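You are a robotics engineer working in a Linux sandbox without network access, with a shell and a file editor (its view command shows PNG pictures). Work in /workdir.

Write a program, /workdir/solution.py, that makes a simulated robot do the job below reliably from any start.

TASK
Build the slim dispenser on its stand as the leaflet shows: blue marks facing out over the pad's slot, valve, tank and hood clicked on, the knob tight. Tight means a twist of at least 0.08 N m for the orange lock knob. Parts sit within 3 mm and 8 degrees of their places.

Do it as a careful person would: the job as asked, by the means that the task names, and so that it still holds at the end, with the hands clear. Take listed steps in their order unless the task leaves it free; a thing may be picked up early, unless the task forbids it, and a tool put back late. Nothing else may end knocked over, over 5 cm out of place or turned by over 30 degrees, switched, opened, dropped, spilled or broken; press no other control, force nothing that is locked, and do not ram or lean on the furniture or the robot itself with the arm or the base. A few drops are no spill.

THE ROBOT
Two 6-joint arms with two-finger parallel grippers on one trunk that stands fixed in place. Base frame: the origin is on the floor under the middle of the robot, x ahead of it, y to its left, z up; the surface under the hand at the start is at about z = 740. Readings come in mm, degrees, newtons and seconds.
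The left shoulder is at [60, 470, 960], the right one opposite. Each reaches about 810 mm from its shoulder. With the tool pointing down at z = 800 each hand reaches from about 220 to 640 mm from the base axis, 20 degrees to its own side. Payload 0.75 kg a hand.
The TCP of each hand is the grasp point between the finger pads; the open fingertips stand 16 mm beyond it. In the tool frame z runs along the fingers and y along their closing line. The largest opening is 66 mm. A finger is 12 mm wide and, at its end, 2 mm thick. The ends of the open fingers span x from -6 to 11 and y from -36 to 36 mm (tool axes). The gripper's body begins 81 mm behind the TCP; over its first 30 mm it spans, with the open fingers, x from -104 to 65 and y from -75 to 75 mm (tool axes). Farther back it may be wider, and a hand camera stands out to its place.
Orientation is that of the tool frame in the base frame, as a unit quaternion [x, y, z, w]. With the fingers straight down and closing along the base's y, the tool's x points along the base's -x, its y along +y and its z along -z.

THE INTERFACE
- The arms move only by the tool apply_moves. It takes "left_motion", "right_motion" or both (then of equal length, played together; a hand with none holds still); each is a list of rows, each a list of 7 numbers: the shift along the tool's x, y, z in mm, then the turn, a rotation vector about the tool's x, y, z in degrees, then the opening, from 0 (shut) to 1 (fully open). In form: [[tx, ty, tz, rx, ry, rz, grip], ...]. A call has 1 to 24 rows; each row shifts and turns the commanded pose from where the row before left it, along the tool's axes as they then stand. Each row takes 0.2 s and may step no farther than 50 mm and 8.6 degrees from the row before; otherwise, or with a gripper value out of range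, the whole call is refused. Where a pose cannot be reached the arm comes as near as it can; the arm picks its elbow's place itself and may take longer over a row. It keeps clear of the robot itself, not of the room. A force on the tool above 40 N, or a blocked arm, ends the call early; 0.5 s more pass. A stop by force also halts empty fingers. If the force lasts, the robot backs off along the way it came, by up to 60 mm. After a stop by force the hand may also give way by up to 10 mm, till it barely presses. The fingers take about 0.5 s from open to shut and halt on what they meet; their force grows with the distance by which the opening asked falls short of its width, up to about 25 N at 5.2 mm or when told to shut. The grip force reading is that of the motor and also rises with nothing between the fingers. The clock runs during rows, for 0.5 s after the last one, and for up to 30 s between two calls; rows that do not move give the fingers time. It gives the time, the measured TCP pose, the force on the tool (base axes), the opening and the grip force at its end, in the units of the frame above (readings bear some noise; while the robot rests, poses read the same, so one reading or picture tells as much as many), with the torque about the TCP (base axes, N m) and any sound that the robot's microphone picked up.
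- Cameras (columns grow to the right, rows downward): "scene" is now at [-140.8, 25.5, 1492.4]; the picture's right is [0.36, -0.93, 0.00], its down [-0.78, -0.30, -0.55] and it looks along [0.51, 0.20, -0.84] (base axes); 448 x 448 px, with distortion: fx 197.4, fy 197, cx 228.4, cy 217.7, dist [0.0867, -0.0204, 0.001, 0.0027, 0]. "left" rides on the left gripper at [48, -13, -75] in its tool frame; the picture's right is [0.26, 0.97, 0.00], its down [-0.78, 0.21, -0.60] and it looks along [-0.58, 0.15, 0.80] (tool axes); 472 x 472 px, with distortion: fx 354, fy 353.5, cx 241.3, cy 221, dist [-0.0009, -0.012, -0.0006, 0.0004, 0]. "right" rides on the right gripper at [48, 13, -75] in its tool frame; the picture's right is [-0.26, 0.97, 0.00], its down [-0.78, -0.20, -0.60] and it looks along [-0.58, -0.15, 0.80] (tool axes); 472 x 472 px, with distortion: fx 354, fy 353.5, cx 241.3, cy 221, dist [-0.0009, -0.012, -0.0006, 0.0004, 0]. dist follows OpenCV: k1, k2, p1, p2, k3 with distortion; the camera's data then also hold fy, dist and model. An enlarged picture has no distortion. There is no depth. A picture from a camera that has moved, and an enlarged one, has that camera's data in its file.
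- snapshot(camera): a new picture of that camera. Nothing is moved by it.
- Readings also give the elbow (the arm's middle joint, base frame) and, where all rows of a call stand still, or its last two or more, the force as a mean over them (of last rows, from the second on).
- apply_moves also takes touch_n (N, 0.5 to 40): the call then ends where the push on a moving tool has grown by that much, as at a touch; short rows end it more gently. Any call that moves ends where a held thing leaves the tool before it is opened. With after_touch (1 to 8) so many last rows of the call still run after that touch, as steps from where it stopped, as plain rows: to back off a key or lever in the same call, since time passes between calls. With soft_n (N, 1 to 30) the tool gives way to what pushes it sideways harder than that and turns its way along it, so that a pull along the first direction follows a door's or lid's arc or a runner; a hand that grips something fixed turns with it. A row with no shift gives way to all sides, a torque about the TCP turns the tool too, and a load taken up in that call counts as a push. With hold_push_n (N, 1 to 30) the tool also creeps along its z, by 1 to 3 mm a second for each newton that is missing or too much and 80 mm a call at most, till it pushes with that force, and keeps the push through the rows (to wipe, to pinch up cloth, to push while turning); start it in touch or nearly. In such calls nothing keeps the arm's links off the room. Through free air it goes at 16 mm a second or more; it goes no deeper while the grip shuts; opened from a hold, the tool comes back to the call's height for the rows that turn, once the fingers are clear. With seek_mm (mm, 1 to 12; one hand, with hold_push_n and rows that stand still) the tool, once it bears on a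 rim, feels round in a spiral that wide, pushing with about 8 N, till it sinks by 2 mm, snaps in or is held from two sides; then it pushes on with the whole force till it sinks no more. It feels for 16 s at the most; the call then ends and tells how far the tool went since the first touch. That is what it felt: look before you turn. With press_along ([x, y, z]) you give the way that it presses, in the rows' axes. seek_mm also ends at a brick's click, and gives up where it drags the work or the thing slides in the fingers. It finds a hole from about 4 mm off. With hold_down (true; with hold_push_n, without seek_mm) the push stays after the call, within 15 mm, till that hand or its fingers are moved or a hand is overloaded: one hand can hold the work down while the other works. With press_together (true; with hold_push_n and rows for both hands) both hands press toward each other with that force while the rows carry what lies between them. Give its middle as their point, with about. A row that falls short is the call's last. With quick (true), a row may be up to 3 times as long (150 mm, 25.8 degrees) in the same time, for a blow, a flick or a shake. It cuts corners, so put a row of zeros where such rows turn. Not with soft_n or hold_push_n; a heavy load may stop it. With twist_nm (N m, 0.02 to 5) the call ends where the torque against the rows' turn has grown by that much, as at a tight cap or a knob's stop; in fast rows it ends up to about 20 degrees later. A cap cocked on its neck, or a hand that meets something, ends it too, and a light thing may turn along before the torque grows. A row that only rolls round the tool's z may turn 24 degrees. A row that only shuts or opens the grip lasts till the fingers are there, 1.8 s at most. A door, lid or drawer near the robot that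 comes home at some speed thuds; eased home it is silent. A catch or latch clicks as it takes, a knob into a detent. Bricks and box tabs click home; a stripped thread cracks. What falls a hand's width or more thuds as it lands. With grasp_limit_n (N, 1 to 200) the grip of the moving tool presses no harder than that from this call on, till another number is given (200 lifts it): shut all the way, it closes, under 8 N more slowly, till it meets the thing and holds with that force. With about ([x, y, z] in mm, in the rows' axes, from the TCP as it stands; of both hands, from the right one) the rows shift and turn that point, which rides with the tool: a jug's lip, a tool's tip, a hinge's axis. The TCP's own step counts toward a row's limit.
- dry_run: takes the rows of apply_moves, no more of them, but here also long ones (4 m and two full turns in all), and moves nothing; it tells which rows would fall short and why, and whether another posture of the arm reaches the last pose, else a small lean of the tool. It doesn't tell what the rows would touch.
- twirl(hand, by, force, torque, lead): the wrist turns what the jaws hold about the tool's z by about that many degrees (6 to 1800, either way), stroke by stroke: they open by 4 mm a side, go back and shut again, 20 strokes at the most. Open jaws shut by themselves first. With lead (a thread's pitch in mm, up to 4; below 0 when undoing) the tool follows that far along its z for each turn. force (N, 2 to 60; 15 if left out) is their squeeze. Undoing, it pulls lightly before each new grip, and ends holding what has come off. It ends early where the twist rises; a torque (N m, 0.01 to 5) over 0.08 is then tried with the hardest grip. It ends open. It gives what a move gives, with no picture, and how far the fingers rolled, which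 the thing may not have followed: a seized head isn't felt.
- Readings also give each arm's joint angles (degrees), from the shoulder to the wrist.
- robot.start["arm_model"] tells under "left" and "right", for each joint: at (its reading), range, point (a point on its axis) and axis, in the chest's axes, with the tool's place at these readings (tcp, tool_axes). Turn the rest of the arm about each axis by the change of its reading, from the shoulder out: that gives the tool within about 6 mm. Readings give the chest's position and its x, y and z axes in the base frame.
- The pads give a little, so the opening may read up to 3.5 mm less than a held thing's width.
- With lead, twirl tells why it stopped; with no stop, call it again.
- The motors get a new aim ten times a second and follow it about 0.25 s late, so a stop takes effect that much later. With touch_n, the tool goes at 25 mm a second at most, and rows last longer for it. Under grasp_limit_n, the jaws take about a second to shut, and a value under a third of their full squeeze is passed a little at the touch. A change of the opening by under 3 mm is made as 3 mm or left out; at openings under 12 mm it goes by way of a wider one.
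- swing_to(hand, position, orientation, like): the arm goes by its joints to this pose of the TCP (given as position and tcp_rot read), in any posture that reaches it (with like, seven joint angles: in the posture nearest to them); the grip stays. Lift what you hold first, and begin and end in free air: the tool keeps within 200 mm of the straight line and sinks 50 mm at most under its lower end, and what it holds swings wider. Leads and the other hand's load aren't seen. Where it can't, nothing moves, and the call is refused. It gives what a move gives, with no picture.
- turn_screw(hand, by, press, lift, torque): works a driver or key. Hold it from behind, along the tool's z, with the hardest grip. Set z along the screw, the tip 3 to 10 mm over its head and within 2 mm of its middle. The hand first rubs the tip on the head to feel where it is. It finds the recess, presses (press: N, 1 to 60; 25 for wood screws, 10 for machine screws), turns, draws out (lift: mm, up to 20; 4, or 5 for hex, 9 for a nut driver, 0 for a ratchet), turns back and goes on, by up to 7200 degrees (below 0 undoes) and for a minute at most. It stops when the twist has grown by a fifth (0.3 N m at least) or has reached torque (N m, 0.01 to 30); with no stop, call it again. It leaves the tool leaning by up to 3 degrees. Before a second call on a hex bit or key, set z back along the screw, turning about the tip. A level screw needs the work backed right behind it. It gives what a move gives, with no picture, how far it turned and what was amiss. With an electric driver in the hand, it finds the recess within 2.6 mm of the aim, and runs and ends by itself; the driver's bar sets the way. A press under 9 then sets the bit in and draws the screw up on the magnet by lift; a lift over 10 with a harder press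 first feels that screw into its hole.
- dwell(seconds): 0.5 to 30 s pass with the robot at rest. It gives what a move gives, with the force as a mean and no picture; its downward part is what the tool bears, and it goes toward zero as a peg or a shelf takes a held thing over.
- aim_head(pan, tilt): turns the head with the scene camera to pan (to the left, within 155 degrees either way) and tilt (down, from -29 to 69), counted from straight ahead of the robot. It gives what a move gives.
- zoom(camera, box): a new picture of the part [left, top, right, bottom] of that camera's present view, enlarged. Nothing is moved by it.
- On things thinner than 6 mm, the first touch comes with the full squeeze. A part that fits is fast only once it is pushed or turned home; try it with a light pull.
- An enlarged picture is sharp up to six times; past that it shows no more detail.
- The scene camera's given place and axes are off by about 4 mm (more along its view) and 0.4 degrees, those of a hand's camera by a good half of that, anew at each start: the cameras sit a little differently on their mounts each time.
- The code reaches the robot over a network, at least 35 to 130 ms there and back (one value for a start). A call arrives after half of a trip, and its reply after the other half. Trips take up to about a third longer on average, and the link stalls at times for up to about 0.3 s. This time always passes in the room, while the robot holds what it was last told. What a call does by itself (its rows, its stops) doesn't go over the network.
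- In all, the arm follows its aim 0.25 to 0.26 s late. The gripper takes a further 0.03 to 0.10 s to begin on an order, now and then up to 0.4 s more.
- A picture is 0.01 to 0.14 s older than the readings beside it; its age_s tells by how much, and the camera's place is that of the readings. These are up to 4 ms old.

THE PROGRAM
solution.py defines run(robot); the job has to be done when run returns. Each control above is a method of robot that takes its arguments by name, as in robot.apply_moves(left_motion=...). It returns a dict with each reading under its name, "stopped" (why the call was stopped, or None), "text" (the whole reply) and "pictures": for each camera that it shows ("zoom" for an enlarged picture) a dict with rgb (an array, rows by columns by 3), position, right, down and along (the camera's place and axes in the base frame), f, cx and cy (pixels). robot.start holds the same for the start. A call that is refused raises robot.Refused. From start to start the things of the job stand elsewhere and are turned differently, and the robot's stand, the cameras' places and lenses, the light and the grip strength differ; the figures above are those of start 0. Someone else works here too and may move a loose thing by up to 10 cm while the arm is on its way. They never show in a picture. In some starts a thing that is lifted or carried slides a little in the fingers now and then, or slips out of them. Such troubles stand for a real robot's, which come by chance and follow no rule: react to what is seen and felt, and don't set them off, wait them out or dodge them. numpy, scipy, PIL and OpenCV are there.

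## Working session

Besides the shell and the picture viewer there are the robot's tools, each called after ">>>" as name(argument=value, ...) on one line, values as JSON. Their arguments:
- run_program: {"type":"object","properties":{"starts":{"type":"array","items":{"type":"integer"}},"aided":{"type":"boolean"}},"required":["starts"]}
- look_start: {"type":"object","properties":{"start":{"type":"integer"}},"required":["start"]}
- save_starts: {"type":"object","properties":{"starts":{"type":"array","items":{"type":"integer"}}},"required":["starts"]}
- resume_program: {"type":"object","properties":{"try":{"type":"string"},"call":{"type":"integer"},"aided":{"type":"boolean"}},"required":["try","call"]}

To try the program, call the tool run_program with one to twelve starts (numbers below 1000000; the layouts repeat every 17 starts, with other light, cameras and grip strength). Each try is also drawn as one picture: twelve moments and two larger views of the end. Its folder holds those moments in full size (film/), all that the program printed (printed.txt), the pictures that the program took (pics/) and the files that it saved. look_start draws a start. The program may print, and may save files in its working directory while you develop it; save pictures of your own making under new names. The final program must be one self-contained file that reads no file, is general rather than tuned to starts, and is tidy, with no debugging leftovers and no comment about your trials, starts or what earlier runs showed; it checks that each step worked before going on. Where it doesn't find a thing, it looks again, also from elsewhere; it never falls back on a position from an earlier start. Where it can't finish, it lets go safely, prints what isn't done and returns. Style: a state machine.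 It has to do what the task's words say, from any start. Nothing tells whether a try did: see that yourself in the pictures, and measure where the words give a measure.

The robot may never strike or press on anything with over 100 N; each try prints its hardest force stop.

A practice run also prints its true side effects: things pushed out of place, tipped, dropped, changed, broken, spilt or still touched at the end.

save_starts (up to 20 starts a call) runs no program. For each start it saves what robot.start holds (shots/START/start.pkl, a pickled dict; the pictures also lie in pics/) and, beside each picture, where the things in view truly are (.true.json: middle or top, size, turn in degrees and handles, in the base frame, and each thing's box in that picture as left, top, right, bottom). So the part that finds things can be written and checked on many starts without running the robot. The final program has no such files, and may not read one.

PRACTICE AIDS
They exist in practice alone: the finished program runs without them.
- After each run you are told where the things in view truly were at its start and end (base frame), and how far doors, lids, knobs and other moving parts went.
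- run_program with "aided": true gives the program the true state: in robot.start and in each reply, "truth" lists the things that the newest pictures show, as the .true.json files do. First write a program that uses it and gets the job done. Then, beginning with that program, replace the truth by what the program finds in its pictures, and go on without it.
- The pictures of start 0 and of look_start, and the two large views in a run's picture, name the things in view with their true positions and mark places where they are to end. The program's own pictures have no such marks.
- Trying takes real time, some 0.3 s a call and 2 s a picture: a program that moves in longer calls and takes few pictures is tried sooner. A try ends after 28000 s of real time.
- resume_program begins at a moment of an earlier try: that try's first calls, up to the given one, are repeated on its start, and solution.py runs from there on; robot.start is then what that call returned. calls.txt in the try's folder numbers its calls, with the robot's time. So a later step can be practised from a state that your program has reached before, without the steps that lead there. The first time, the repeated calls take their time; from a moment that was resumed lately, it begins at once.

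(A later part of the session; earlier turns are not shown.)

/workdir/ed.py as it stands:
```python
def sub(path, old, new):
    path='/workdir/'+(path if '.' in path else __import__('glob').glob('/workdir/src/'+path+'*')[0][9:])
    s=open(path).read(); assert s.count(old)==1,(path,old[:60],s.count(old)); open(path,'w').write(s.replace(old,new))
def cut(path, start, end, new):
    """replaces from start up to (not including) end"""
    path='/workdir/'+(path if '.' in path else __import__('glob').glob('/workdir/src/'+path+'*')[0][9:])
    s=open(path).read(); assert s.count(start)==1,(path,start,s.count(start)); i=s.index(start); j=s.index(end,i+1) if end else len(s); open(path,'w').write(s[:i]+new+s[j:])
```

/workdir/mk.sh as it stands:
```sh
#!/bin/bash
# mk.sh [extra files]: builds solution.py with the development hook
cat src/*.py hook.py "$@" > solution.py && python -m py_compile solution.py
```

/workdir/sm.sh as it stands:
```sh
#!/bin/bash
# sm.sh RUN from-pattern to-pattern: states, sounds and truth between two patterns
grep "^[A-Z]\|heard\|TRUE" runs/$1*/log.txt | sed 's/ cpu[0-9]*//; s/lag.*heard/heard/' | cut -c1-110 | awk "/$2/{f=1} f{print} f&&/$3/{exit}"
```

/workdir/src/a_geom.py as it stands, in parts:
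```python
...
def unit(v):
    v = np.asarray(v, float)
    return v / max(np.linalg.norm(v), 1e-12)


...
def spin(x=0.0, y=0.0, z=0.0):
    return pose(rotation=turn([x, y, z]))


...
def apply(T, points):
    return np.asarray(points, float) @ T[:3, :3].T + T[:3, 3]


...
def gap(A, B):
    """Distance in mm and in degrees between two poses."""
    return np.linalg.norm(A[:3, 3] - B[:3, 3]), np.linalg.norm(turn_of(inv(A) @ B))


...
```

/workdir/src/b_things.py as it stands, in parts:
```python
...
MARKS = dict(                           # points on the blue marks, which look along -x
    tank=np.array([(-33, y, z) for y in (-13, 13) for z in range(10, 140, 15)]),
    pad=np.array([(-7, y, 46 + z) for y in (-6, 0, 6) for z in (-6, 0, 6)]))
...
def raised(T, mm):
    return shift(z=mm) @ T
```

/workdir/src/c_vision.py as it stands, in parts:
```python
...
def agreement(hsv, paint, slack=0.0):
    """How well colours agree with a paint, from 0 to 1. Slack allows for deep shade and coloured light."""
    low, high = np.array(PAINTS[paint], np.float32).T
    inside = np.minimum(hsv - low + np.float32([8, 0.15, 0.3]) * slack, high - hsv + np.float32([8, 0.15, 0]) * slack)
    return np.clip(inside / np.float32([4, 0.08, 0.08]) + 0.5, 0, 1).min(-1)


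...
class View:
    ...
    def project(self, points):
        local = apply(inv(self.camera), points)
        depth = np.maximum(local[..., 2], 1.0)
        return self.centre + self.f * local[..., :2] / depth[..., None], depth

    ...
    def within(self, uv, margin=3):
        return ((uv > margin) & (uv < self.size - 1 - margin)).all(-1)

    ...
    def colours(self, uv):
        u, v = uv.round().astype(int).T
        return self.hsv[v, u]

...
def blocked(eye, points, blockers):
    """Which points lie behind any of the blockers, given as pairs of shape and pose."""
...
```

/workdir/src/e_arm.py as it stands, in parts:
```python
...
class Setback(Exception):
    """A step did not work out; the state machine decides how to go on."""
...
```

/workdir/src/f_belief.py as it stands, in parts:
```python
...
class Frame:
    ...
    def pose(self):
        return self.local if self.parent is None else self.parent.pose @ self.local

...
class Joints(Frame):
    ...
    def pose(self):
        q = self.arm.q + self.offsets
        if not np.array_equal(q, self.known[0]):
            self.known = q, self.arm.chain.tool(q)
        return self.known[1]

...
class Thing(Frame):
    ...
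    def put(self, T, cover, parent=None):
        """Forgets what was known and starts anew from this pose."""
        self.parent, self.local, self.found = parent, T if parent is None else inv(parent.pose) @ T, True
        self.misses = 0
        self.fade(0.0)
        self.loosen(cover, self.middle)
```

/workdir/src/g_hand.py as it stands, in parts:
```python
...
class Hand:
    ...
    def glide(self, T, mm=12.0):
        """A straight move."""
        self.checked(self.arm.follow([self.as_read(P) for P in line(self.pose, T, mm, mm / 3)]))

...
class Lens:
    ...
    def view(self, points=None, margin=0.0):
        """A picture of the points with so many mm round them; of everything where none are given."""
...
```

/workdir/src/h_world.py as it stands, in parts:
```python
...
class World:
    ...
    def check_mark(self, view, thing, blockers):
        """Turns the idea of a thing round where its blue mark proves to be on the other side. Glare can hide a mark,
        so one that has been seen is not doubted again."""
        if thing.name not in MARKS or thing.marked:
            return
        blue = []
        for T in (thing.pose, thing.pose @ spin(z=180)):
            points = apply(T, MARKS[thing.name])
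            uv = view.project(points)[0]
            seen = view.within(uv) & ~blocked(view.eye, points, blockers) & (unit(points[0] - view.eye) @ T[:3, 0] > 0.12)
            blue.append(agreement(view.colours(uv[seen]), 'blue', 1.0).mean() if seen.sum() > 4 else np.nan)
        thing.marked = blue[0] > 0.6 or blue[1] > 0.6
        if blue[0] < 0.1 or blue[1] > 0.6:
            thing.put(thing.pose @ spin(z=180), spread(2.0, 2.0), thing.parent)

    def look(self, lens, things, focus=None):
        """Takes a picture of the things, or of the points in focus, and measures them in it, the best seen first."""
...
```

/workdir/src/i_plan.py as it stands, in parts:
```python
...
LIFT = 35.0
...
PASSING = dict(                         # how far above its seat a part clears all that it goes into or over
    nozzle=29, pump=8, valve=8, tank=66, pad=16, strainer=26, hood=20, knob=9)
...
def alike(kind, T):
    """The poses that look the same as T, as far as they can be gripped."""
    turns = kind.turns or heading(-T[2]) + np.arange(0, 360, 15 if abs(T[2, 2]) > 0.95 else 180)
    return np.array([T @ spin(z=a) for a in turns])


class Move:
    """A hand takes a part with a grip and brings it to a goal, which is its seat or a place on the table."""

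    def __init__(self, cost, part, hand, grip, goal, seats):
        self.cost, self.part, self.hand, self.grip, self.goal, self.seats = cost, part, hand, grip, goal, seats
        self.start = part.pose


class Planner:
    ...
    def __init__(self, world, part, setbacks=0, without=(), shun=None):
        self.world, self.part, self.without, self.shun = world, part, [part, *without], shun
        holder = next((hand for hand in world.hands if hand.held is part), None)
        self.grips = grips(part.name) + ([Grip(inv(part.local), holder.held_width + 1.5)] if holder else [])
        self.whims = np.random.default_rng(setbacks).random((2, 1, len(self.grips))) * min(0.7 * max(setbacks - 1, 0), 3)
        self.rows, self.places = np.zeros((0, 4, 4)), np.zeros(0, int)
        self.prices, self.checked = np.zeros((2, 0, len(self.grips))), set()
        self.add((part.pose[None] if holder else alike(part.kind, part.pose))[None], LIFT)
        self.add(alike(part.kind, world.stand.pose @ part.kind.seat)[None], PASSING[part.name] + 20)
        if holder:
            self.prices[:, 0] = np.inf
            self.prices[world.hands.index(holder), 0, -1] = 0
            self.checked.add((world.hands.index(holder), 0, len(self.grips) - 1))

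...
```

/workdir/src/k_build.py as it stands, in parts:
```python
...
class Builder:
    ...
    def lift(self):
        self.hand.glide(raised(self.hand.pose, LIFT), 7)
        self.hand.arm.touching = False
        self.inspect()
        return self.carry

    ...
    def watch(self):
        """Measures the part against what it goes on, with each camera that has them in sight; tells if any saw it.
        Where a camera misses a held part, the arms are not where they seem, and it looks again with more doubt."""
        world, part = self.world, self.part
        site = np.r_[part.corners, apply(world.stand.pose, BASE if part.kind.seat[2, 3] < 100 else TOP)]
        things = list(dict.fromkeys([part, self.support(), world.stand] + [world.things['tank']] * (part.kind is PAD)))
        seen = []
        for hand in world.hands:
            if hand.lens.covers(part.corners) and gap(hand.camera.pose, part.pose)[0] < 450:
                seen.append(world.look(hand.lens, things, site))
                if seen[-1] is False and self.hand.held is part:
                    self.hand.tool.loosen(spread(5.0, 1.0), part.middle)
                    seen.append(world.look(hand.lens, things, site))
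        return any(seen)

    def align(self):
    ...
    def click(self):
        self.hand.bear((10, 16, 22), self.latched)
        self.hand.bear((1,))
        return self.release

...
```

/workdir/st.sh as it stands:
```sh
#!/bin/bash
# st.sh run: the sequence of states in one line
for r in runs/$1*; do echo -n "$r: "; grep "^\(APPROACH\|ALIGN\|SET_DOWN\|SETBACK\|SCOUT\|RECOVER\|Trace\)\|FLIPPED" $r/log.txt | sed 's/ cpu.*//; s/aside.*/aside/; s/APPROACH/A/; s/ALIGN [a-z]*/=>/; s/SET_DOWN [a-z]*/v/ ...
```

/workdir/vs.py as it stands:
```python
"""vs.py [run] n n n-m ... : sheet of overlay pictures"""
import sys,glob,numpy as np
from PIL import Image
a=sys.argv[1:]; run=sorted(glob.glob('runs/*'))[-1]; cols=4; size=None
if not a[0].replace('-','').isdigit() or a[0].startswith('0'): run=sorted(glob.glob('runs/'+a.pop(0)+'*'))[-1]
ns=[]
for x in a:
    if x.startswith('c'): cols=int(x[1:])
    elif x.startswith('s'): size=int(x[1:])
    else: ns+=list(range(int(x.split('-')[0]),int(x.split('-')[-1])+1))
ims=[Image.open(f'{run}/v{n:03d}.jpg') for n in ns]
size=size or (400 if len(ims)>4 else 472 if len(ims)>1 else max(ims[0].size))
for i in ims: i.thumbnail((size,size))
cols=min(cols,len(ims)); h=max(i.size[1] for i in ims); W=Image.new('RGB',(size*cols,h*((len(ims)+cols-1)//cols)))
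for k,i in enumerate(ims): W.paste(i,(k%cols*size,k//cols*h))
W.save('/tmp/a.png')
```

```bash
cd /workdir && ./st.sh 041 | cut -c1-620; L=runs/041_start0/log.txt; grep "^[A-Z]\| tank \|FLIP" $L | awk '/APPROACH tank/{f=1} f' | cut -c1-64 | awk '{printf "%s | ", $0}' | sed 's/  */ /g; s/ d=[^|]*|/ |/g; s/ cpu[0-9]*//g' | cut -c1-2600
```

```text
runs/041_start0: A nozzle L 24 25 0.0;=> L 24.2 25 0.0;A pump L 28 25 0.1;=> L 28.1 25 0.0;=> L 28.1 25 0.0;A valve R 22 35 0.6;=> R 22.0 35 0.6;A tank L 59 35 3.7;=> L 60.2 34 1.6;SETBACK the tank does not go home;RECOVER;      FLIPPED tank;A tank L 56 0 2.6;SETBACK no clear way for the L arm;RECOVER;SETBACK no clear way for the L arm;RECOVER;SETBACK no clear way for the L arm;RECOVER;SETBACK no clear way for the L arm;RECOVER;SETBACK no clear way for the L arm;RECOVER;SETBACK no clear way for the L arm;RECOVER;SETBACK no clear way for the L arm;RECOVER;SETBACK no clear way for the L arm;RECOVER;SETBACK no clear
runs/041_start2: A nozzle L 24 25 0.0;=> L 24.3 25 0.0;A pump R 28 35 0.4;=> R 27.7 35 0.3;A valve R 22 35 0.4;=> R 21.8 36 0.3;A tank L 59 35 7.7 aside;v L 59.6 35 5.0 aside;A tank L 56 35 0.4;=> L 56.8 35 0.4;A pad R 46 45 2.0;=> R 46.3 45 1.6;A strainer R 40.6 45 1.1;=> R 40.8 45 0.4;A hood L 56 45 2.5;SETBACK the hood is not where it was;RECOVER;A hood L 56 45 2.4;SETBACK the hood is not where it was;RECOVER;A hood L 56 45 2.5;SETBACK the hood does not show in the fingers;RECOVER;=> L 56.2 45 0.3;=> L 56.2 45 0.3;A knob L 26.6 35 0.1;=> L 27.3 35 0.1;
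runs/041_start3: A nozzle R 24 35 0.5;=> R 24.3 35 0.3;A pump R 28 35 0.3;=> R 27.9 36 0.3;A valve R 22 35 0.3;=> R 21.9 36 0.2;A tank L 59 20 10.1 aside;v L 59.9 20 7.6 aside;A tank L 56 55 2.4;=> L 56.7 55 2.2;=> L 56.7 55 2.2;A pad R 46 35 1.7;=> R 46.3 35 1.4;A strainer R 40.6 45 0.6;=> R 40.3 45 0.4;A hood L 56 25 6.8 aside;v L 56.3 25 6.5 aside;A hood R 56 45 2.5;=> R 56.3 45 2.4;A knob L 26.6 45 0.7;=> L 27.1 45 0.4;
runs/041_start5: A nozzle R 24 35 0.3;=> R 24.3 35 0.3;A pump R 28 35 0.3;=> R 27.9 36 0.2;A valve R 22 35 0.2;=> R 22.2 36 0.2;A tank R 59 35 3.9;=> R 59.7 35 1.8;A pad R 46 35 1.5;=> R 46.5 35 1.3;A strainer L 40.6 35 3.3;=> L 41.4 35 2.5;=> L 41.4 35 2.5;A hood L 56 25 6.5 aside;v L 56.4 24 6.1 aside;A hood R 56 46 1.9;=> R 56.4 46 1.8;=> R 56.4 46 1.8;=> R 56.4 46 1.8;=> R 56.4 46 1.8;=> R 56.4 46 1.8;=> R 56.4 46 1.8;=> R 56.4 46 1.8;=> R 56.4 46 1.8;SETBACK the hood does not go in;RECOVER;=> R 56.4 49 1.3;=> R 56.4 49 1.3;=> R 56.4 49 1.3;=> R 56.4 49 1.3;A knob L 26.6 45 0.8;=> L 27.3 45 0.5;
APPROACH tank left 59 35 3.7 seat #213 | 79 True tank s=0.48 p=0.64 v=1.00 | GRASP #216 | 80 True tank s=0.80 p=0.64 v=1.00 | 81 True tank s=0.80 p=0.63 v=1.00 | 82 True tank s=0.78 p=0.57 v=1.00 | 83 True tank s=0.79 p=0.58 v=0.96 | LIFT #227 | 84 True tank s=0.80 p=0.62 v=0.96 | CARRY #229 | 85 True tank s=0.70 p=1.00 v=0.96 | 86 True tank s=0.70 p=1.00 v=0.96 | ALIGN tank left 60.2 34 1.6 seat #235 | 87 True tank s=0.70 p=1.00 v=0.96 | 88 True tank s=0.79 p=1.00 v=0.82 | 89 True tank s=0.69 p=1.00 v=0.96 | 90 True tank s=0.81 p=1.00 v=0.87 | 91 True tank s=0.67 p=1.00 v=0.96 | 92 True tank s=0.86 p=1.00 v=0.83 | 93 True tank s=0.70 p=1.00 v=0.96 | 94 True tank s=0.83 p=1.00 v=0.82 | 95 True tank s=0.67 p=1.00 v=0.96 | 96 True tank s=0.85 p=1.00 v=0.83 |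 INSERT tank [ 0.5 12. 0.8] 1 0 #251 | 97 True tank s=0.68 p=1.00 v=0.96 | 98 True tank s=0.67 p=1.00 v=0.96 | 99 True tank s=0.80 p=1.00 v=0.84 | CLICK tank [0.1 1.9 2. ] 1 0 #263 | RELEASE tank [5.8 1.2 2.7] 1 0 #267 | VERIFY tank [5.8 1.2 2.7] 1 0 #269 | 100 True tank s=0.65 p=1.00 v=1.00 | 101 True tank s=0.82 p=1.00 v=0.83 | PRESS tank [0.6 2.3 0.9] 1 0 #271 | 102 True tank s=0.62 p=0.97 v=0.83 | 103 True tank s=0.66 p=0.90 v=0.83 | VERIFY tank [0.7 1.8 0.8] 1 0 #291 | 104 True tank s=0.64 p=1.00 v=0.73 | PRESS tank [0.7 0.5 1. ] 1 0 #292 | 105 True tank s=0.64 p=0.97 v=0.83 | 106 True tank s=0.66 p=0.89 v=0.83 | VERIFY tank [0.7 0.8 1. ] 1 0 #310 | 107 True tank s=0.64 p=0.97 v=0.84 | PRESS tank [0.8 0.4 1.1] 1 0 #311 | 108 True tank s=0.64 p=0.96 v=0.84 | 109 True tank s=0.66 p=0.82 v=0.85 | VERIFY tank [0.8 0.7 1.1] 1 0 #330 | 110 True tank s=0.65 p=1.00 v=0.76 | PRESS tank [0.7 0.1 1. ] 1 0 #331 | 111 True tank s=0.65 p=0.96 v=0.83 | 112 True tank s=0.66 p=0.88 v=0.83 | VERIFY tank [0.7 1.4 1. ] 1 0 #350 | 113 True tank s=0.65 p=0.97 v=0.76 | SETBACK the tank does not go home | RECOVER #351 | SURVEY #351 | FLIPPED tank | 114 True tank s=0.62 p=0.63 v=0.95 | PLAN #358 | APPROACH tank left 56 0 2.6 seat #358 | 115 True tank s=0.65 p=1.00 v=0.86 | GRASP #361 | 116 True tank s=0.66 p=1.00 v=0.86 | 117 True tank s=0.64 p=1.00 v=0.88 | 118 True tank s=0.64 p=1.00 v=0.91 | 119 True tank s=0.65 p=1.00 v=0.90 | LIFT #372 | 120 True tank s=0.66 p=1.00 v=0.90 | CARRY #374 | SETBACK no clear way for the left arm | RECOVER #374 | CARRY #374 | SETBACK no clear way for the left arm | RECOVER #374 | CARRY #374 | SETBACK no clear way for the left arm | RECOVER #374 | CARRY #374 | SETBACK no clear way for the left arm | RECOVER #374 | CARRY #374 | SETBACK no clear way for the left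 arm | RECOVER #374 | CARRY #374
```

```bash
cd /workdir && grep -n "SURVEY" -A8 runs/041_start0/log.txt | grep " tank" | cut -c1-130 | head -5; python vs.py 041_start0 78 79 80 85 88 100 101 102 c4 s330
```

```text
106-      27 True tank s=0.75 p=0.87 v=1.00 d=[ 0.1  0.2 -0.2  0.  -0.   0. ]  at[354.9 386.9 768. ]
230-      56 True tank s=0.76 p=0.87 v=1.00 d=[ 0.1  0.2 -0.2  0.  -0.1  0. ]  at[355.3 386.3 768. ]
340-      78 True tank s=0.75 p=0.87 v=1.00 d=[ 0.1  0.2 -0.2  0.  -0.1  0. ]  at[355.8 386.5 768. ]
544-      FLIPPED tank
545-      114 True tank s=0.62 p=0.63 v=0.95 d=[-0.4  0.2  0.2  0.1 -0.2  0. ]  seat[-0.5 -0.6  0.5] [ -0.    0.4 179. ]
```

View /tmp/a.png

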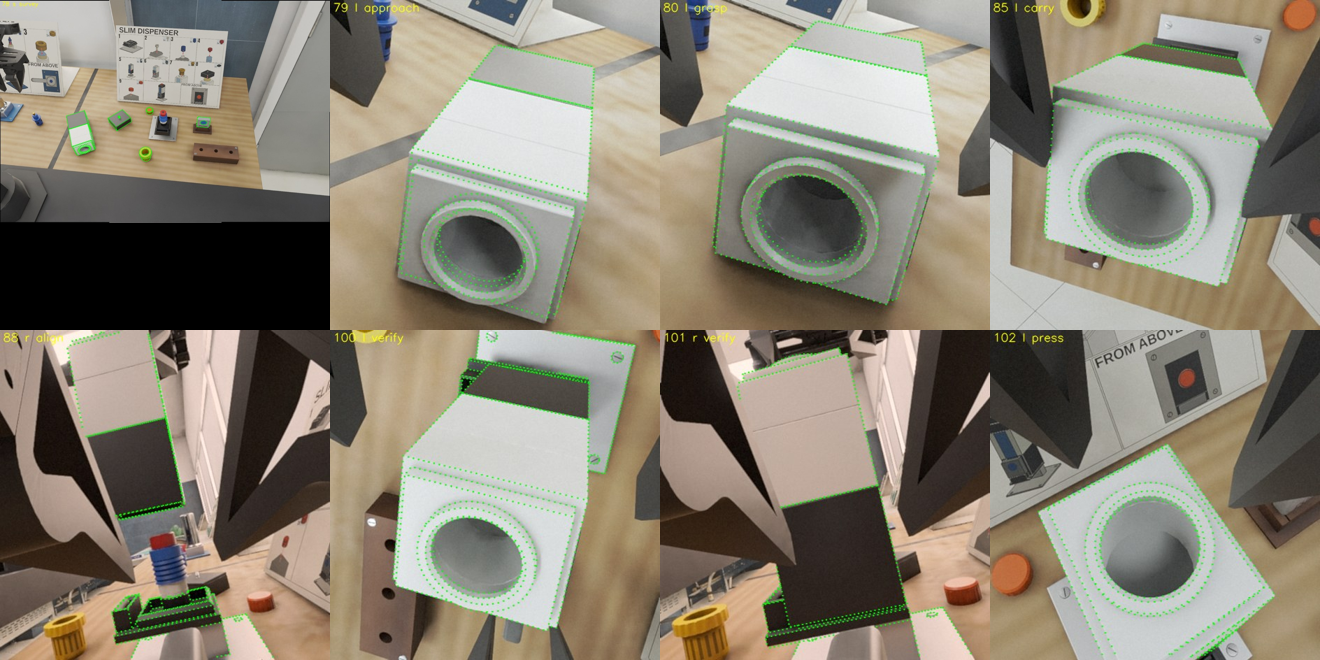

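```bash
cd /workdir && grep "^[A-Z]\| hood " runs/041_start2/log.txt | awk '/APPROACH hood/{f=1} f; /ALIGN hood/{exit}' | cut -c1-100 | sed 's/  */ /g; s/ cpu[0-9]*//g' | head -40; ./sm.sh 041_start5 "ALIGN hood" "PRESS hood" | grep -v ALIGN | sed 's/  */ /g; s/ 3 1//; s/TRUE hood//' | tr '\n' ' ' | cut -c1-2400
```

```text
APPROACH hood left 56 45 2.5 seat #406
 148 True hood s=0.59 p=0.40 v=0.98 d=[-1.5 -1. 1.4 0.1 -0.1 -0.2] at[586.7 356.2 757.1]
GRASP #409
 149 False hood s=0.44 p=0.31 v=0.99 d=[ 0. -0.1 0.2 -0.1 -0.2 -0. ] at[586.7 356.2 757.1]
SETBACK the hood is not where it was
RECOVER #411
SURVEY #411
 seek hood True (0.84, array([587.5, 356.6, 757. ]), array([0., 0., 1.]))
PLAN #418
APPROACH hood left 56 45 2.4 seat #418
 151 True hood s=0.58 p=0.40 v=0.96 d=[-0.9 -0.2 0.6 -0. -0.1 -0. ] at[586.9 356.5 757.1]
GRASP #421
 152 False hood s=0.43 p=0.30 v=1.00 d=[-0.2 -0.3 -0.2 -0.1 -0.2 -0. ] at[586.9 356.5 757.1]
SETBACK the hood is not where it was
RECOVER #423
SURVEY #423
 seek hood True (0.83, array([587.4, 356.6, 757. ]), array([0., 0., 1.]))
PLAN #430
APPROACH hood left 56 45 2.5 seat #430
 154 True hood s=0.59 p=0.40 v=0.95 d=[-0.6 -0.4 0.1 0. 0.1 -0.1] at[587.1 356.2 757. ]
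GRASP #433
 155 True hood s=0.45 p=0.31 v=1.00 d=[-0.2 0. 0.3 -0.1 -0.2 0. ] at[587. 356.2 757. ]
 156 True hood s=0.48 p=0.36 v=1.00 d=[-1. -1.5 0.6 -0.2 0.6 0.1] at[587.5 355.6 757.1]
 157 True hood s=0.52 p=0.45 v=1.00 d=[-0.6 -0.6 0.3 0. 0.2 0.2] at[587.6 355.3 757.1]
 158 False hood s=0.44 p=0.27 v=1.00 d=[ 1.7 -0.3 0.7 0.1 -0.2 -0. ] at[587.6 355.3 757.1] i
 159 False hood s=0.44 p=0.28 v=1.00 d=[ 1.7 -0.3 0.7 0.2 -0.2 0.1] at[587.6 355.3 757.1] i
SETBACK the hood does not show in the fingers
RECOVER #443
LIFT #443
 160 True hood s=0.61 p=0.53 v=0.99 d=[ 1.8 -2.4 0.7 -0.1 -0.2 -0.4] at[587.7 354.6 788.9] in
CARRY #445
 161 True hood s=0.65 p=1.00 v=1.00 d=[ 0.2 0.3 0. -0.1 0.1 0.3] seat[-4.3 3.8 48.4] [0.
 162 True hood s=0.68 p=1.00 v=1.00 d=[ 0. -0. -0. 0. 0. -0.] seat[-4.3 3.8 48.4] [0.9 0.5 
ALIGN hood left 56.2 45 0.3 seat #449
 (520, -8, 980, 0)  (521, -9, 969, 0)  (520, -9, 959, 0)  (521, -11, 950, 1)  (521, -10, 952, 1)  (520, -8, 947, 1) INSERT hood [ 0.1 11.1 0.3] #470  (518, -8, 941, 0)  (519, -7, 949, 0)  (519, -7, 950, 0)  (521, -10, 950, 0)  (519, -9, 945, 1) INSERT hood [0.4 9.8 0.3] #488  (518, -8, 941, 0)  (520, -5, 950, 0)  (520, -9, 949, 0)  (519, -8, 947, 1) INSERT hood [ 0.4 11.5 0.2] #507  (519, -8, 941, 0)  (519, -8, 947, 0)  (519, -8, 946, 0) INSERT hood [0.6 9.7 1.1] #523  (520, -9, 941, 0)  (520, -8, 949, 0)  (520, -8, 950, 0)  (518, -8, 950, 0)  (519, -8, 947, 0) INSERT hood [ 0.9 11.1 0.3] #541  (518, -8, 941, 0)  (518, -7, 948, 0)  (518, -7, 949, 0)  (519, -7, 950, 0)  (519, -7, 950, 1)  (520, -8, 942, 1)  (520, -9, 942, 1) INSERT hood [0.6 6.9 0.2] #559  (521, -8, 942, 1)  (521, -9, 945, 0)  (520, -8, 948, 1)  (520, -8, 949, 1) INSERT hood [0.5 8.5 0.3] #574  (519, -10, 941, 1)  (520, -9, 949, 1)  (519, -9, 950, 1)  (519, -7, 949, 1)  (519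, -8, 945, 0) INSERT hood [0.9 9.9 0.6] #595  (520, -8, 942, 1) SETBACK the hood does not go in RECOVER #604 LIFT #605  (521, -7, 983, 1) CARRY #607  (521, -10, 986, 1)  (521, -9, 972, 1)  (521, -9, 960, 1)  (521, -9, 953, 1)  (520, -9, 953, 1)  (520, -9, 950, 1)  (520, -9, 945, 1) INSERT hood [0.7 9.9 0.2] #628  (520, -9, 941, 1)  (520, -9, 944, 0)  (519, -9, 949, 1)  (519, -9, 946, 0) INSERT hood [ 0.9 10.7 0.3] #647  (519, -10, 941, 2)  (520, -9, 947, 2)  (520, -9, 948, 2)  (520, -8, 946, 2) INSERT hood [ 0.9 10.4 1.3] #662  (519, -8, 942, 2)  (520, -8, 946, 2)  (520, -8, 947, 2)  (520, -10, 949, 1)  (520, -9, 945, 0) INSERT hood [0.4 9.8 0.2] #680  (520, -10, 936, 1) CLICK hood [0.9 1.1 0.8] #693  t648 r4 at[510.9 -8.7 939.6] heard: snap RELEASE hood [ 0.8 -0.2 0.3] 4 1 #696 VERIFY hood [ 0.8 -0.2 0.3] 4 1 #698  (520, -10, 935, 0) SURVEY #700 PLAN #708 APPROACH knob left 26.6 45 0.8 seat #708 GRASP #711  TRUE knob(513, 100, 747, 0, 19) LIFT #720  TRUE knob(512, 99, 781, 0, 19) CARRY #722  TRUE knob(523, -6, 987, 1, 43)  TRUE knob(523, -7, 987, 1, 43)  TRUE knob(520, -10, 978, 0, 41)  TRUE knob(519, -11, 978, 0, 41)  TRUE knob(519, -12, 970, 1, 41)  TRUE knob(519, -11, 963, 1, 41) INSERT knob [0.3 9.4 0.5] 4 1 #739  t695 l4 at[510.5 -8.7 959.8] heard: pop  TRUE knob(520, -10, 956, 0, 41) RELEASE knob [0.2 5.6 0.5] 4 2 #746  t697 l1 at[510.7 -8.2 957.3] heard: snap VERIFY knob [0.2 5.6 0.5] 5 2 #748 WIND #750 RUN_DOWN kn
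```

```bash
cd /workdir && L=runs/041_start5/log.txt; a=$(grep -n "^INSERT hood" $L | sed -n 2p | cut -d: -f1); sed -n "$((a-22)),$((a+22))p" $L | grep -v "None stand" | sed 's/ inhand.*//; s/  */ /g; s/ w[0-9.]*//' | cut -c1-130
```

```text
 183 True hood s=0.85 p=1.00 v=0.62 d=[ 0.2 0.1 -0.3 0. -0. -0.2] seat[ 0.1 1. 13.5] [0.2 0.2 1.6]
 TRUE hood(519, -7, 950, 0)
 184 True hood s=0.67 p=1.00 v=1.00 d=[ 0.1 0.1 -0. 0. -0. 0.1] seat[ 0.1 1. 13.5] [0.2 0.2 1.6]
 184 None tank seat[ 0.1 0.4 -0.1] [ 0.4 0. -0. ]
 t504 r1 at[511.9 -8.3 955.6] lag[-3.5 4.7 3.5 0.3 -0.4 0.2] F[-1.9 -4.2 0. ] 
 TRUE hood(521, -10, 950, 0)
 185 True tank s=0.87 p=1.00 v=0.26 d=[ 0. -0.1 0. -0.1 -0. 0. ] seat[ 0.1 0.3 -0.1] [ 0.4 0. -0. ]
 185 True hood s=0.84 p=1.00 v=0.61 d=[ 0.1 -0.3 -0.3 -0.1 -0.1 -0.2] seat[ 1.8 -1.3 14. ] [ 0.5 -0.2 0.2]
 186 True hood s=0.64 p=1.00 v=1.00 d=[-0. -0.1 -0. -0. -0. -0. ] seat[ 1.8 -1.3 14. ] [ 0.5 -0.2 0.2]
 186 None tank seat[ 0.1 0.3 -0.1] [ 0.4 0. -0. ]
 t505 r2 at[510.6 -7.7 951. ] lag[-5.1 3.4 3.7 0.5 -0.3 0.4] F[1.9 1.9 0.5] 
 TRUE hood(519, -9, 945, 1)
 187 True tank s=0.89 p=0.94 v=0.22 d=[ 0.1 -0. 0.1 -0.1 -0. -0. ] seat[ 0.2 0.3 -0.1] [ 0.4 0. -0. ]
 187 True hood s=0.84 p=1.00 v=0.60 d=[-0.1 0. -0.2 0.1 -0.1 -0. ] seat[ 0.5 -0.8 9.4] [ 0.3 -0.3 -0. ]
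 188 True hood s=0.65 p=1.00 v=1.00 d=[ 0.1 -0.1 -0. -0. -0. -0.1] seat[ 0.5 -0.8 9.4] [ 0.3 -0.3 -0. ]
 188 True tank s=0.67 p=1.00 v=0.15 d=[-0. 0.2 -0.6 -0. -0.3 -0.2] seat[ 0.2 0.4 -0.2] [ 0.4 -0. -0.1]
INSERT hood [0.4 9.8 0.3] 3 1 cpu65 #488
 t507 r1 at[510.4 -7.3 949.1] lag[-5.3 3.1 2.1 0.2 -0.1 0.4] F[1. 1.2 1. ] 
 t508 r1 at[510.4 -7.1 949. ] lag[-5.5 2.7 1.3 0.2 -0.1 0.4] F[0.9 1. 1.2] 
 t508 r1 at[509.1 -7. 947.1] lag[-4.5 2.2 3. 0.5 -0.1 0.4] F[0.6 2.7 1.5] 
 t509 r1 at[509.4 -6.6 947.2] lag[ 0.6 -2.9 4.5 0.4 0.1 0.1] F[1.1 4.1 5. ] 
 t510 r1 at[509.3 -6.5 947.3] lag[ 1.5 -4. 3.8 0.4 0. -0.2] F[2.3 3.4 4. ] 
 t511 r4 at[508.9 -6.6 946.4] lag[ -5. -0.9 -14.3 -0.7 1.7 -0.2] F[-0.4 0. 7.4] 
 TRUE hood(518, -8, 941, 0)
 189 True hood s=0.67 p=1.00 v=1.00 d=[ 0. 0. 0.1 -0.1 0.7 0.1] seat[-1.2 0.4 5.2] [0. 0.1 1. ]
 190 True hood s=0.82 p=1.00 v=0.63 d=[-0. -0.3 -0.1 0.1 0. -0.2] seat[-1.2 0.3 5.2] [0.1 0.1 0.9]
 190 True tank s=0.85 p=1.00 v=0.15 d=[-0.2 0. 0.4 -0. -0.1 0.1] seat[ 0.1 0.3 -0.1] [ 0.4 -0. -0. ]
 191 True hood s=0.63 p=1.00 v=1.00 d=[-0. -0. 0. -0.1 0. 0. ] seat[-1.2 0.3 5.2] [0.1 0.1 0.9]
 191 None tank seat[ 0.1 0.3 -0.1] [ 0.4 -0. -0. ]
 t514 r4 at[508.9 -6.7 948. ] lag[-1.4 1.8 7.6 0.7 -0.7 0.7] F[-3.2 -3.2 -1.4] 
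 t515 r2 at[510. -5.2 955. ] lag[ 1.8 -1.7 9.2 0.6 -0.7 0.3] F[ 0.5 0.8 -0.2] 
ALIGN hood right 56.4 46 1.8 seat cpu66 #499
 TRUE hood(520, -5, 950, 0)
 192 True tank s=0.87 p=0.93 v=0.23 d=[-0. 0. 0.2 -0.1 -0.1 -0.1] seat[ 0.1 0.3 -0. ] [ 0.4 -0. -0.1]
 192 True hood s=0.84 p=1.00 v=0.63 d=[ 0.4 0.4 0. 0.1 -0.2 0.1] seat[ 0.1 1.9 13.6] [0.2 0.2 1.1]
 193 True hood s=0.67 p=1.00 v=1.00 d=[ 0.1 -0. 0. -0.1 -0.1 0. ] seat[ 0.1 1.9 13.6] [0.2 0.2 1.1]
```

```bash
cd /workdir && cat > e1.py <<'EOF'
from ed import *
sub('c', '''Slack allows for deep shade and coloured light."""''', '''Slack allows for deep shade, coloured light and glare."""''')
sub('c', """    return np.clip(inside / np.float32([4, 0.08, 0.08]) + 0.5, 0, 1).min(-1)
""", """    glare = 0.6 * agreement(hsv, 'steel') if slack and paint == 'dark' else 0
    return np.maximum(np.clip(inside / np.float32([4, 0.08, 0.08]) + 0.5, 0, 1).min(-1), glare)
""")
cut('h', "        blue = []\n", "            thing.put(thing.pose @ spin(z=180)", '''        blue, squarely = [], unit(thing.middle - view.eye) @ thing.pose[:3, 0] > 0.3
        for T in (thing.pose, thing.pose @ spin(z=180)):
            points = apply(T, MARKS[thing.name])
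            uv = view.project(points)[0]
            seen = view.within(uv) & ~blocked(view.eye, points, blockers) & (unit(points[0] - view.eye) @ T[:3, 0] > 0.12)
            blue.append(agreement(view.colours(uv[seen]), 'blue', 1.0).mean() if seen.sum() > 4 else np.nan)
        thing.marked = blue[0] > 0.6 or blue[1] > 0.6
        if (blue[0] < 0.1 and squarely) or blue[1] > 0.6:
''')
sub('k', """        seen = []
        for hand in world.hands:
""", """        before, seen = part.pose, []
        if part.name in MARKS and not part.marked:
            world.look(world.head, [part])
        for hand in world.hands:
""")
sub('k', """        return any(seen)
""", """        if gap(before, part.pose)[1] > 90:
            raise Setback('the %s faces the wrong way' % part.name)
        return any(seen)
""")
sub('k', """        self.hand.glide(raised(self.hand.pose, LIFT), 7)
""", """        self.hand.glide(raised(self.hand.pose, rise(self.world, self.part)), 7)
""")
sub('i', """class Move:
""", '''def rise(world, part):
    """How far a part is lifted before it may go sideways."""
    off_seat = part.middle - apply(world.stand.pose @ part.kind.seat, part.shape.middle)
    return max(LIFT, PASSING[part.name] + 20 - off_seat[2]) if np.hypot(off_seat[0], off_seat[1]) < 20 else LIFT


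class Move:
''')
sub('i', "alike(part.kind, part.pose))[None], LIFT)", "alike(part.kind, part.pose))[None], rise(world, part))")
EOF
python e1.py; ./mk.sh
```

```text
(no output)
```

>>> run_program(starts=[0,6,8,10], aided=true)

```text
start 0: the program ran to its end; ended at 1113 s after 742 calls; force stops 0; side effects: none; picture: runs/042_start0/film.png
truly, at the start (base frame, mm): white nozzle middle [514.0, 60.0, 760.0], turned 84.0 degrees; blue pump middle [325.0, -100.0, 784.0], turned -90.0 degrees; grey push pad middle [435.0, -55.0, 775.0], turned -90.0 degrees; yellow strainer middle [294.0, 137.0, 758.0], turned -11.0 degrees; red valve middle [325.0, -150.0, 776.0], turned -90.0 degrees; dispenser tank body middle [354.0, 383.0, 768.0], turned -151.0 degrees; tank hood middle [439.0, 263.0, 757.0], turned 47.0 degrees; orange lock knob middle [500.0, 157.0, 747.0], turned 177.0 degrees
truly, at the end (base frame, mm): white nozzle middle [420.0, 90.0, 782.0], turned 36.0 degrees; blue pump middle [420.0, 90.0, 812.0], turned -121.0 degrees; grey push pad middle [379.0, 90.0, 807.0], turned -89.0 degrees; yellow strainer middle [420.0, 91.0, 919.0], turned -114.0 degrees; dispenser tank body middle [420.0, 90.0, 852.0], turned -91.0 degrees; tank hood middle [420.0, 90.0, 935.0], turned -91.0 degrees; orange lock knob middle [420.0, 90.0, 950.0], turned -109.0 degrees; blue cartridge middle [400.0, 570.0, 772.0], turned -90.0 degrees; chrome push cap middle [440.0, 740.0, 861.0], turned -90.0 degrees
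truly, parts that move: light switch rocker turns from -7 (shut) to 7 (open) degrees: 7 at the start, 7 to 7 on the way, 7 at the end
The dispenser is built.
snaps 6 pops 3 unheard 0 twists [0.09, 0.12, 0.16] strokes 16 3
SETBACKS | carry:the tank faces the wrong way

start 6: the program ran to its end; ended at 1093 s after 790 calls; force stops 0; side effects: none; picture: runs/042_start6/film.png
truly, at the start (base frame, mm): white nozzle middle [253.0, 210.0, 760.0], turned -94.0 degrees; blue pump middle [325.0, -100.0, 784.0], turned -90.0 degrees; grey push pad middle [435.0, -55.0, 775.0], turned -90.0 degrees; yellow strainer middle [500.0, 15.0, 758.0], turned 102.0 degrees; red valve middle [325.0, -150.0, 776.0], turned -90.0 degrees; dispenser tank body middle [282.0, 368.0, 768.0], turned 73.0 degrees; tank hood middle [336.0, 216.0, 757.0], turned -122.0 degrees; orange lock knob middle [321.0, 37.0, 747.0], turned -151.0 degrees; dispenser leaflet middle [639.0, 90.0, 873.0], turned -90.0 degrees
truly, at the end (base frame, mm): grey push pad middle [378.0, 90.0, 807.0], turned -91.0 degrees; yellow strainer middle [420.0, 90.0, 919.0], turned 69.0 degrees; dispenser tank body middle [420.0, 90.0, 852.0], turned -91.0 degrees; tank hood middle [420.0, 90.0, 935.0], turned 88.0 degrees; orange lock knob middle [420.0, 90.0, 950.0], turned 153.0 degrees; blue cartridge middle [400.0, 570.0, 772.0], turned -90.0 degrees; chrome push cap middle [440.0, 740.0, 861.0], turned -90.0 degrees
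truly, parts that move: light switch rocker turns from -7 (shut) to 7 (open) degrees: 7 at the start, 7 to 7 on the way, 7 at the end
The dispenser is built.
snaps 5 pops 2 unheard 0 twists [0.1, 0.1, 0.13, 0.15] strokes 16 4
SETBACKS | grasp:the nozzle is not where it was

start 8: the program ran to its end; ended at 296 s after 241 calls; force stops 0; side effects: none; picture: runs/042_start8/film.png
truly, at the start (base frame, mm): white nozzle middle [282.0, -152.0, 760.0], turned -146.0 degrees; blue pump middle [325.0, -100.0, 784.0], turned -90.0 degrees; grey push pad middle [435.0, -55.0, 775.0], turned -90.0 degrees; yellow strainer middle [302.0, 195.0, 758.0], turned 159.0 degrees; red valve middle [325.0, -150.0, 776.0], turned -90.0 degrees; dispenser tank body middle [292.0, 76.0, 768.0], turned -15.0 degrees; tank hood middle [461.0, 192.0, 757.0], turned -180.0 degrees; orange lock knob middle [400.0, 227.0, 747.0], turned -161.0 degrees; dispenser leaflet middle [628.0, 104.0, 873.0], turned -88.0 degrees
truly, at the end (base frame, mm): blue pump middle [421.0, 91.0, 812.0], turned -29.0 degrees; grey push pad middle [435.0, -55.0, 775.0], turned -90.0 degrees; yellow strainer middle [302.0, 195.0, 758.0], turned 159.0 degrees; red valve middle [421.0, 91.0, 832.0], turned -161.0 degrees; dispenser tank body middle [292.0, 76.0, 768.0], turned -15.0 degrees; tank hood middle [461.0, 192.0, 757.0], turned -180.0 degrees; orange lock knob middle [400.0, 227.0, 747.0], turned -161.0 degrees; blue cartridge middle [400.0, 570.0, 772.0], turned -90.0 degrees; chrome push cap middle [440.0, 740.0, 861.0], turned -90.0 degrees
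Not fitted: tank, pad, strainer, hood, knob; no hand can take the tank.
snaps 1 pops 0 unheard 0 twists [] strokes 0 0
SETBACKS | plan:no hand can take the tank | plan:no hand can take the tank | plan:no hand can take the tank | plan:no hand can take the tank | plan:no hand can take the tank | plan:no hand can take the tank | plan:no hand can take the tank | plan:no hand can take the tank | plan:no hand can take the tank | plan:no hand can take the tank

start 10: the program ran to its end; ended at 445 s after 391 calls; force stops 0; side effects: sd tank is still touched; picture: runs/042_start10/film.png
truly, at the start (base frame, mm): white nozzle middle [342.0, -18.0, 749.0], turned -72.0 degrees; blue pump middle [325.0, -200.0, 784.0], turned -90.0 degrees; grey push pad middle [435.0, -155.0, 775.0], turned -90.0 degrees; yellow strainer middle [303.0, -2.0, 758.0], turned -166.0 degrees; red valve middle [325.0, -250.0, 776.0], turned -90.0 degrees; dispenser tank body middle [429.0, 86.0, 768.0], turned 3.0 degrees; tank hood middle [327.0, 317.0, 757.0], turned -164.0 degrees; orange lock knob middle [320.0, 105.0, 747.0], turned 150.0 degrees; dispenser leaflet middle [621.0, -13.0, 873.0], turned -90.0 degrees; blue cartridge middle [400.0, 470.0, 772.0], turned -90.0 degrees
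truly, at the end (base frame, mm): white nozzle middle [420.0, -9.0, 782.0], turned 117.0 degrees; blue pump middle [369.0, -121.0, 754.0], turned -58.0 degrees; grey push pad middle [435.0, -155.0, 775.0], turned -90.0 degrees; yellow strainer middle [429.0, -273.0, 758.0], turned 16.0 degrees; red valve middle [385.0, -111.0, 754.0], turned -58.0 degrees; dispenser tank body middle [411.0, 139.0, 866.0], turned 104.0 degrees; tank hood middle [327.0, 317.0, 757.0], turned -164.0 degrees; orange lock knob middle [320.0, 105.0, 747.0], turned 150.0 degrees; blue cartridge middle [400.0, 470.0, 772.0], turned -90.0 degrees; dispenser leaflet middle [621.0, -13.0, 873.0], turned -90.0 degrees; chrome push cap middle [440.0, 640.0, 861.0], turned -90.0 degrees
truly, parts that move: light switch rocker turns from -7 (shut) to 7 (open) degrees: 7 at the start, 7 to 7 on the way, 7 at the end
Not fitted: tank, pad, strainer, hood, knob; the tank does not show in the fingers.
snaps 1 pops 0 unheard 0 twists [] strokes 0 0
SETBACKS | grasp:the fingers missed the tank | insert:the tank does not show in the fingers | lift:the tank does not show in the fingers | carry:the tank does not show in the fingers | carry:the tank does not show in the fingers | carry:the tank does not show in the fingers | carry:the tank does not show in the fingers | carry:the tank does not show in the fingers | carry:the tank does not show in the fingers | carry:the tank does not show in the fingers | carry:the tank does not show in the fingers | carry:the tank does not show in the fingers | carry:the tank does not show in the fingers | carry:the tank does not show in the fingers
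```

```bash
cd /workdir && ./st.sh 042 | cut -c1-700; grep "^[A-Z]\| tank \|FLIP\|TRUE\|heard" runs/042_start10/log.txt | awk '/APPROACH tank/{f=1} f' | sed 's/ d=\[[^]]*\]//; s/ cpu[0-9]*//; s/  */ /g; s/lag.*heard/heard/' | cut -c1-135 | head -60
```

```text
runs/042_start0: A nozzle L 24 25 0.0;=> L 23.8 25 0.0;A pump L 28 25 0.1;=> L 28.1 25 0.0;A valve R 22 35 0.6;=> R 22.0 35 0.6;A tank L 59 35 3.7;      FLIPPED tank;SETBACK the tank faces the wrong way;RECOVER;v L 59.8 54 5.6 aside;A tank L 56 25 0.0;=> L 56.9 25 0.0;A pad L 46 55 3.1;=> L 46.5 54 1.3;A strainer L 40.6 25 0.0;=> L 41.1 25 0.0;A hood L 56 15 1.1;=> L 56.2 16 0.5;=> L 56.2 16 0.5;A knob L 26.6 25 0.0;=> L 27.1 25 0.0;
runs/042_start10: A strainer R 40.6 25 4.0 aside;v R 40.5 25 4.0 aside;A nozzle R 24 39 0.8;=> R 24.1 39 0.6;A pump R 28 25 0.0;=> R 28.0 26 0.0;A valve R 22 25 0.0;=> R 22.2 26 0.0;A tank L 3 35 9.3 aside;v L 3.8 36 7.2 aside;A tank L 59 35 3.1;SETBACK the fingers missed the tank;RECOVER;A tank L 59 35 3.1;=> L 59.6 35 0.6;SETBACK the tank does not show in the fingers;RECOVER;SETBACK the tank does not show in the fingers;RECOVER;SETBACK the tank does not show in the fingers;RECOVER;SETBACK the tank does not show in the fingers;RECOVER;SETBACK the tank does not show in the fingers;RECOVER;SETBACK the tank does not show in the fingers;RECOVER;SETBACK the tank does not show in the fingers;RECO
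runs/042_start6: A nozzle L 24 25 0.0;SETBACK the nozzle is not where it was;RECOVER;A nozzle L 24 39 1.0;=> L 24.1 39 0.6;A pump L 28 25 0.1;=> L 28.0 25 0.0;A valve R 22 35 0.7;=> R 21.8 36 0.7;A tank L 59 20 7.7 aside;v L 59.7 20 5.2 aside;A tank L 56 25 0.0;=> L 56.9 25 0.0;=> L 56.9 25 0.0;A pad L 46 45 3.1;=> L 46.2 44 1.4;A strainer R 40.6 45 1.7;=> R 40.2 45 0.7;A hood L 56 0 2.0;=> L 56.4 1 1.6;=> L 56.4 1 1.6;=> L 56.4 1 1.6;A knob L 26.6 25 0.0;=> L 27.2 26 0.0;
runs/042_start8: A nozzle R 24 35 0.7;=> R 24.2 35 0.5;A pump L 28 25 0.1;=> L 27.8 26 0.0;A valve R 22 35 0.5;=> R 22.0 35 0.5;SETBACK no hand can take the tank;RECOVER;SETBACK no hand can take the tank;RECOVER;SETBACK no hand can take the tank;RECOVER;SETBACK no hand can take the tank;RECOVER;SETBACK no hand can take the tank;RECOVER;SETBACK no hand can take the tank;RECOVER;SETBACK no hand can take the tank;RECOVER;SETBACK no hand can take the tank;RECOVER;SETBACK no hand can take the tank;RECOVER;SETBACK no hand can take the tank;RECOVER;
APPROACH tank left 3 35 9.3 aside[ 64.5 278. 28.5] #230
 83 True tank s=0.69 p=0.95 v=0.89 at[430. 91.5 768. ]
GRASP #233
 84 True tank s=0.70 p=0.84 v=0.76 at[430.3 91.1 768. ]
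 85 True tank s=0.69 p=0.76 v=0.73 at[430.5 90.9 768. ]
 TRUE body(430, 86, 768, 90)
 86 True tank s=0.69 p=0.72 v=0.70 at[430.4 91.1 768. ]
 TRUE body(432, 87, 768, 90)
 87 True tank s=0.65 p=1.00 v=0.20 at[431.7 91.1 769. ] inhand[-1.9 0.2 0.4] [-1.4 0.4 -0.1]
LIFT #242
 TRUE body(432, 87, 796, 90)
 88 True tank s=0.70 p=1.00 v=0.20 at[432.6 92.9 797.5] inhand[-2.3 0.2 1.1] [-0.2 0.4 -0.5]
CARRY #244
 TRUE body(429, 212, 800, 91)
 89 True tank s=0.63 p=1.00 v=0.20 at[426.8 216.8 798.6] inhand[ 0. -0. -0.3] [0.6 1.4 0.1]
SET_DOWN tank left 3.8 36 7.2 aside[ 64.5 278. 28.7] #247
RELEASE tank [286. -9.2 98.3] 1 0 #254
SURVEY #256
 TRUE body(432, 216, 768, 90)
 90 True tank s=0.72 p=0.90 v=1.00 at[431.7 222. 767.3]
PLAN #263
APPROACH tank left 59 35 3.1 seat #263
 91 True tank s=0.76 p=1.00 v=0.62 at[430.6 221.8 767.6]
GRASP #266
 92 True tank s=0.72 p=1.00 v=0.62 at[430.5 221.6 767.6]
 93 True tank s=0.73 p=1.00 v=0.61 at[430.6 221.6 767.5]
 94 True tank s=0.72 p=1.00 v=0.61 at[430.7 221.6 767.5]
SETBACK the fingers missed the tank
RECOVER #274
SURVEY #276
 TRUE body(433, 217, 768, 90)
 95 True tank s=0.73 p=0.90 v=1.00 at[432.1 223.4 768. ]
PLAN #283
APPROACH tank left 59 35 3.1 seat #283
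 96 True tank s=0.77 p=1.00 v=0.62 at[432.3 224.2 768. ]
GRASP #286
 97 True tank s=0.73 p=1.00 v=0.62 at[432.5 224.1 768. ]
 98 True tank s=0.72 p=1.00 v=0.62 at[432.5 224.1 768. ]
 99 True tank s=0.73 p=1.00 v=0.61 at[432.6 224. 768. ]
 100 True tank s=0.77 p=1.00 v=0.61 at[432.6 224.2 767.8] inhand[ 0.4 0.1 -0.1] [ 0.2 -0.3 -0.3]
LIFT #295
 TRUE body(432, 218, 783, 90)
 101 True tank s=0.53 p=1.00 v=0.59 at[431.1 223.8 797.3] inhand[-2. 0.9 0.3] [ 0.9 0.9 -0.2]
CARRY #297
 TRUE valve(420, -9, 832, 0) body(417, -25, 938, 4)
 102 True tank s=0.49 p=1.00 v=0.59 seat[-11.8 1.8 88.1] [ 0.5 1.9 -1.1] inhand[-1.6 -4.2 2. ] [ 1.4 -0.5 -0.7]
 103 False tank s=0.38 p=0.58 v=0.96 seat[-11.8 1.8 88.1] [ 0.5 1.9 -1.1] inhand[-1.6 -4.2 2. ] [ 1.4 -0.5 -0.7]
 104 True tank s=0.52 p=1.00 v=0.58 seat[-11.7 1.6 88.1] [ 0.5 1.8 -1.2] inhand[-1.6 -4.3 2.1] [ 1.4 -0.5 -0.6]
ALIGN tank left 59.6 35 0.6 seat #304
 TRUE body(417, -26, 939, 4)
 105 False tank s=0.41 p=0.56 v=0.96 seat[-11.5 -0.2 88.5] [ 0.2 1.7 -1.2] inhand[-1.6 -4.3 2.1] [ 1.4 -0.5 -0.6]
 106 True tank s=0.52 p=1.00 v=0.58 seat[-11.4 -0.3 88.4] [ 0.2 1.6 -1.2] inhand[-1.7 -4.3 2.2] [ 1.4 -0.5 -0.6]
 107 True tank s=0.56 p=1.00 v=0.81 seat[-7.1 -2.1 96.9] [ 0. 0.7 -0.1] inhand[-1.7 -4.3 2.3] [ 1. -0.5 -0.8]
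 TRUE body(422, -26, 926, 4)
 108 False tank s=0.33 p=0.55 v=0.95 seat[-1.3 -2.4 83.9] [-0.1 0.5 -0.8] inhand[-1.7 -4.3 2.3] [ 1. -0.5 -0.8]
 109 True tank s=0.49 p=1.00 v=0.58 seat[-1.3 -2.4 83.9] [-0.1 0.5 -0.9] inhand[-1.8 -4.2 2.4] [ 1. -0.5 -0.7]
 110 False tank s=0.37 p=1.00 v=0.90 seat[-1.3 -2.6 84.3] [-0.1 0.5 -0.9] inhand[-1.8 -4.2 2.4] [ 1. -0.5 -0.7]
 111 True tank s=0.80 p=1.00 v=0.82 seat[ 2.1 -16.5 77. ] [ 2.4 0.8 -0.8] inhand[-1.8 -4.2 2.4] [ 1. -0.4 -0.8]
 TRUE valve(420, -25, 833, 22) body(420, -32, 923, 17)
 112 False tank s=0.37 p=0.59 v=0.93 seat[ 3.9 -27.4 72.1] [-5.2 -1.4 0.2] inhand[-1.8 -4.2 2.4] [ 1. -0.4 -0.8]
```

```bash
cd /workdir && grep -A3 " 94 True tank\| 99 True tank" runs/042_start10/log.txt | grep "^  t" | cut -c1-150;  grep -B2 "SETBACK the fingers missed" runs/042_start10/log.txt | cut -c1-150; grep -B3 -A4 " 100 True tank" runs/042_start10/log.txt | grep "^  t" | cut -c1-150; python vs.py 042_start10 87 94 99 100 101 102 103 104 c4 s330
```

```text
  t330 l1 at[365.4 160.4 779.6] lag[-0.6  7.1 -3.9  1.1  0.4  0.2] F[ 0.1 -1.6  1.5] w65.9   
  t331 l1 at[365.8 160.6 779.4] lag[-1.   6.9 -3.7  1.1  0.5  0.2] F[-1.8 -2.5  5.2] w61.6  {'grasp_limit_n': 200} 
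  t353 l1 at[366.7 159.4 780.6] lag[-0.3  7.3 -5.4  1.   0.4  0.1] F[-0.1 -0.4  1.6] w65.9   
  t355 l1 at[366.7 159.6 780.2] lag[-0.3  7.1 -5.   1.   0.4  0.1] F[-0.6 -2.   3.6] w58.1  {'grasp_limit_n': 200} 
  t330 l1 at[365.4 160.4 779.6] lag[-0.6  7.1 -3.9  1.1  0.4  0.2] F[ 0.1 -1.6  1.5] w65.9   
  t331 l1 at[365.8 160.6 779.4] lag[-1.   6.9 -3.7  1.1  0.5  0.2] F[-1.8 -2.5  5.2] w61.6  {'grasp_limit_n': 200} 
SETBACK the fingers missed the tank
  t353 l1 at[366.7 159.4 780.6] lag[-0.3  7.3 -5.4  1.   0.4  0.1] F[-0.1 -0.4  1.6] w65.9   
  t355 l1 at[366.7 159.6 780.2] lag[-0.3  7.1 -5.   1.   0.4  0.1] F[-0.6 -2.   3.6] w58.1  {'grasp_limit_n': 200} 
  t357 l5 at[366.6 159.7 809. ] lag[ 0.4 -2.6 10.3 -0.8 -0.3 -0.7] F[ 0.1  1.2 -3.4] w58.1   
```

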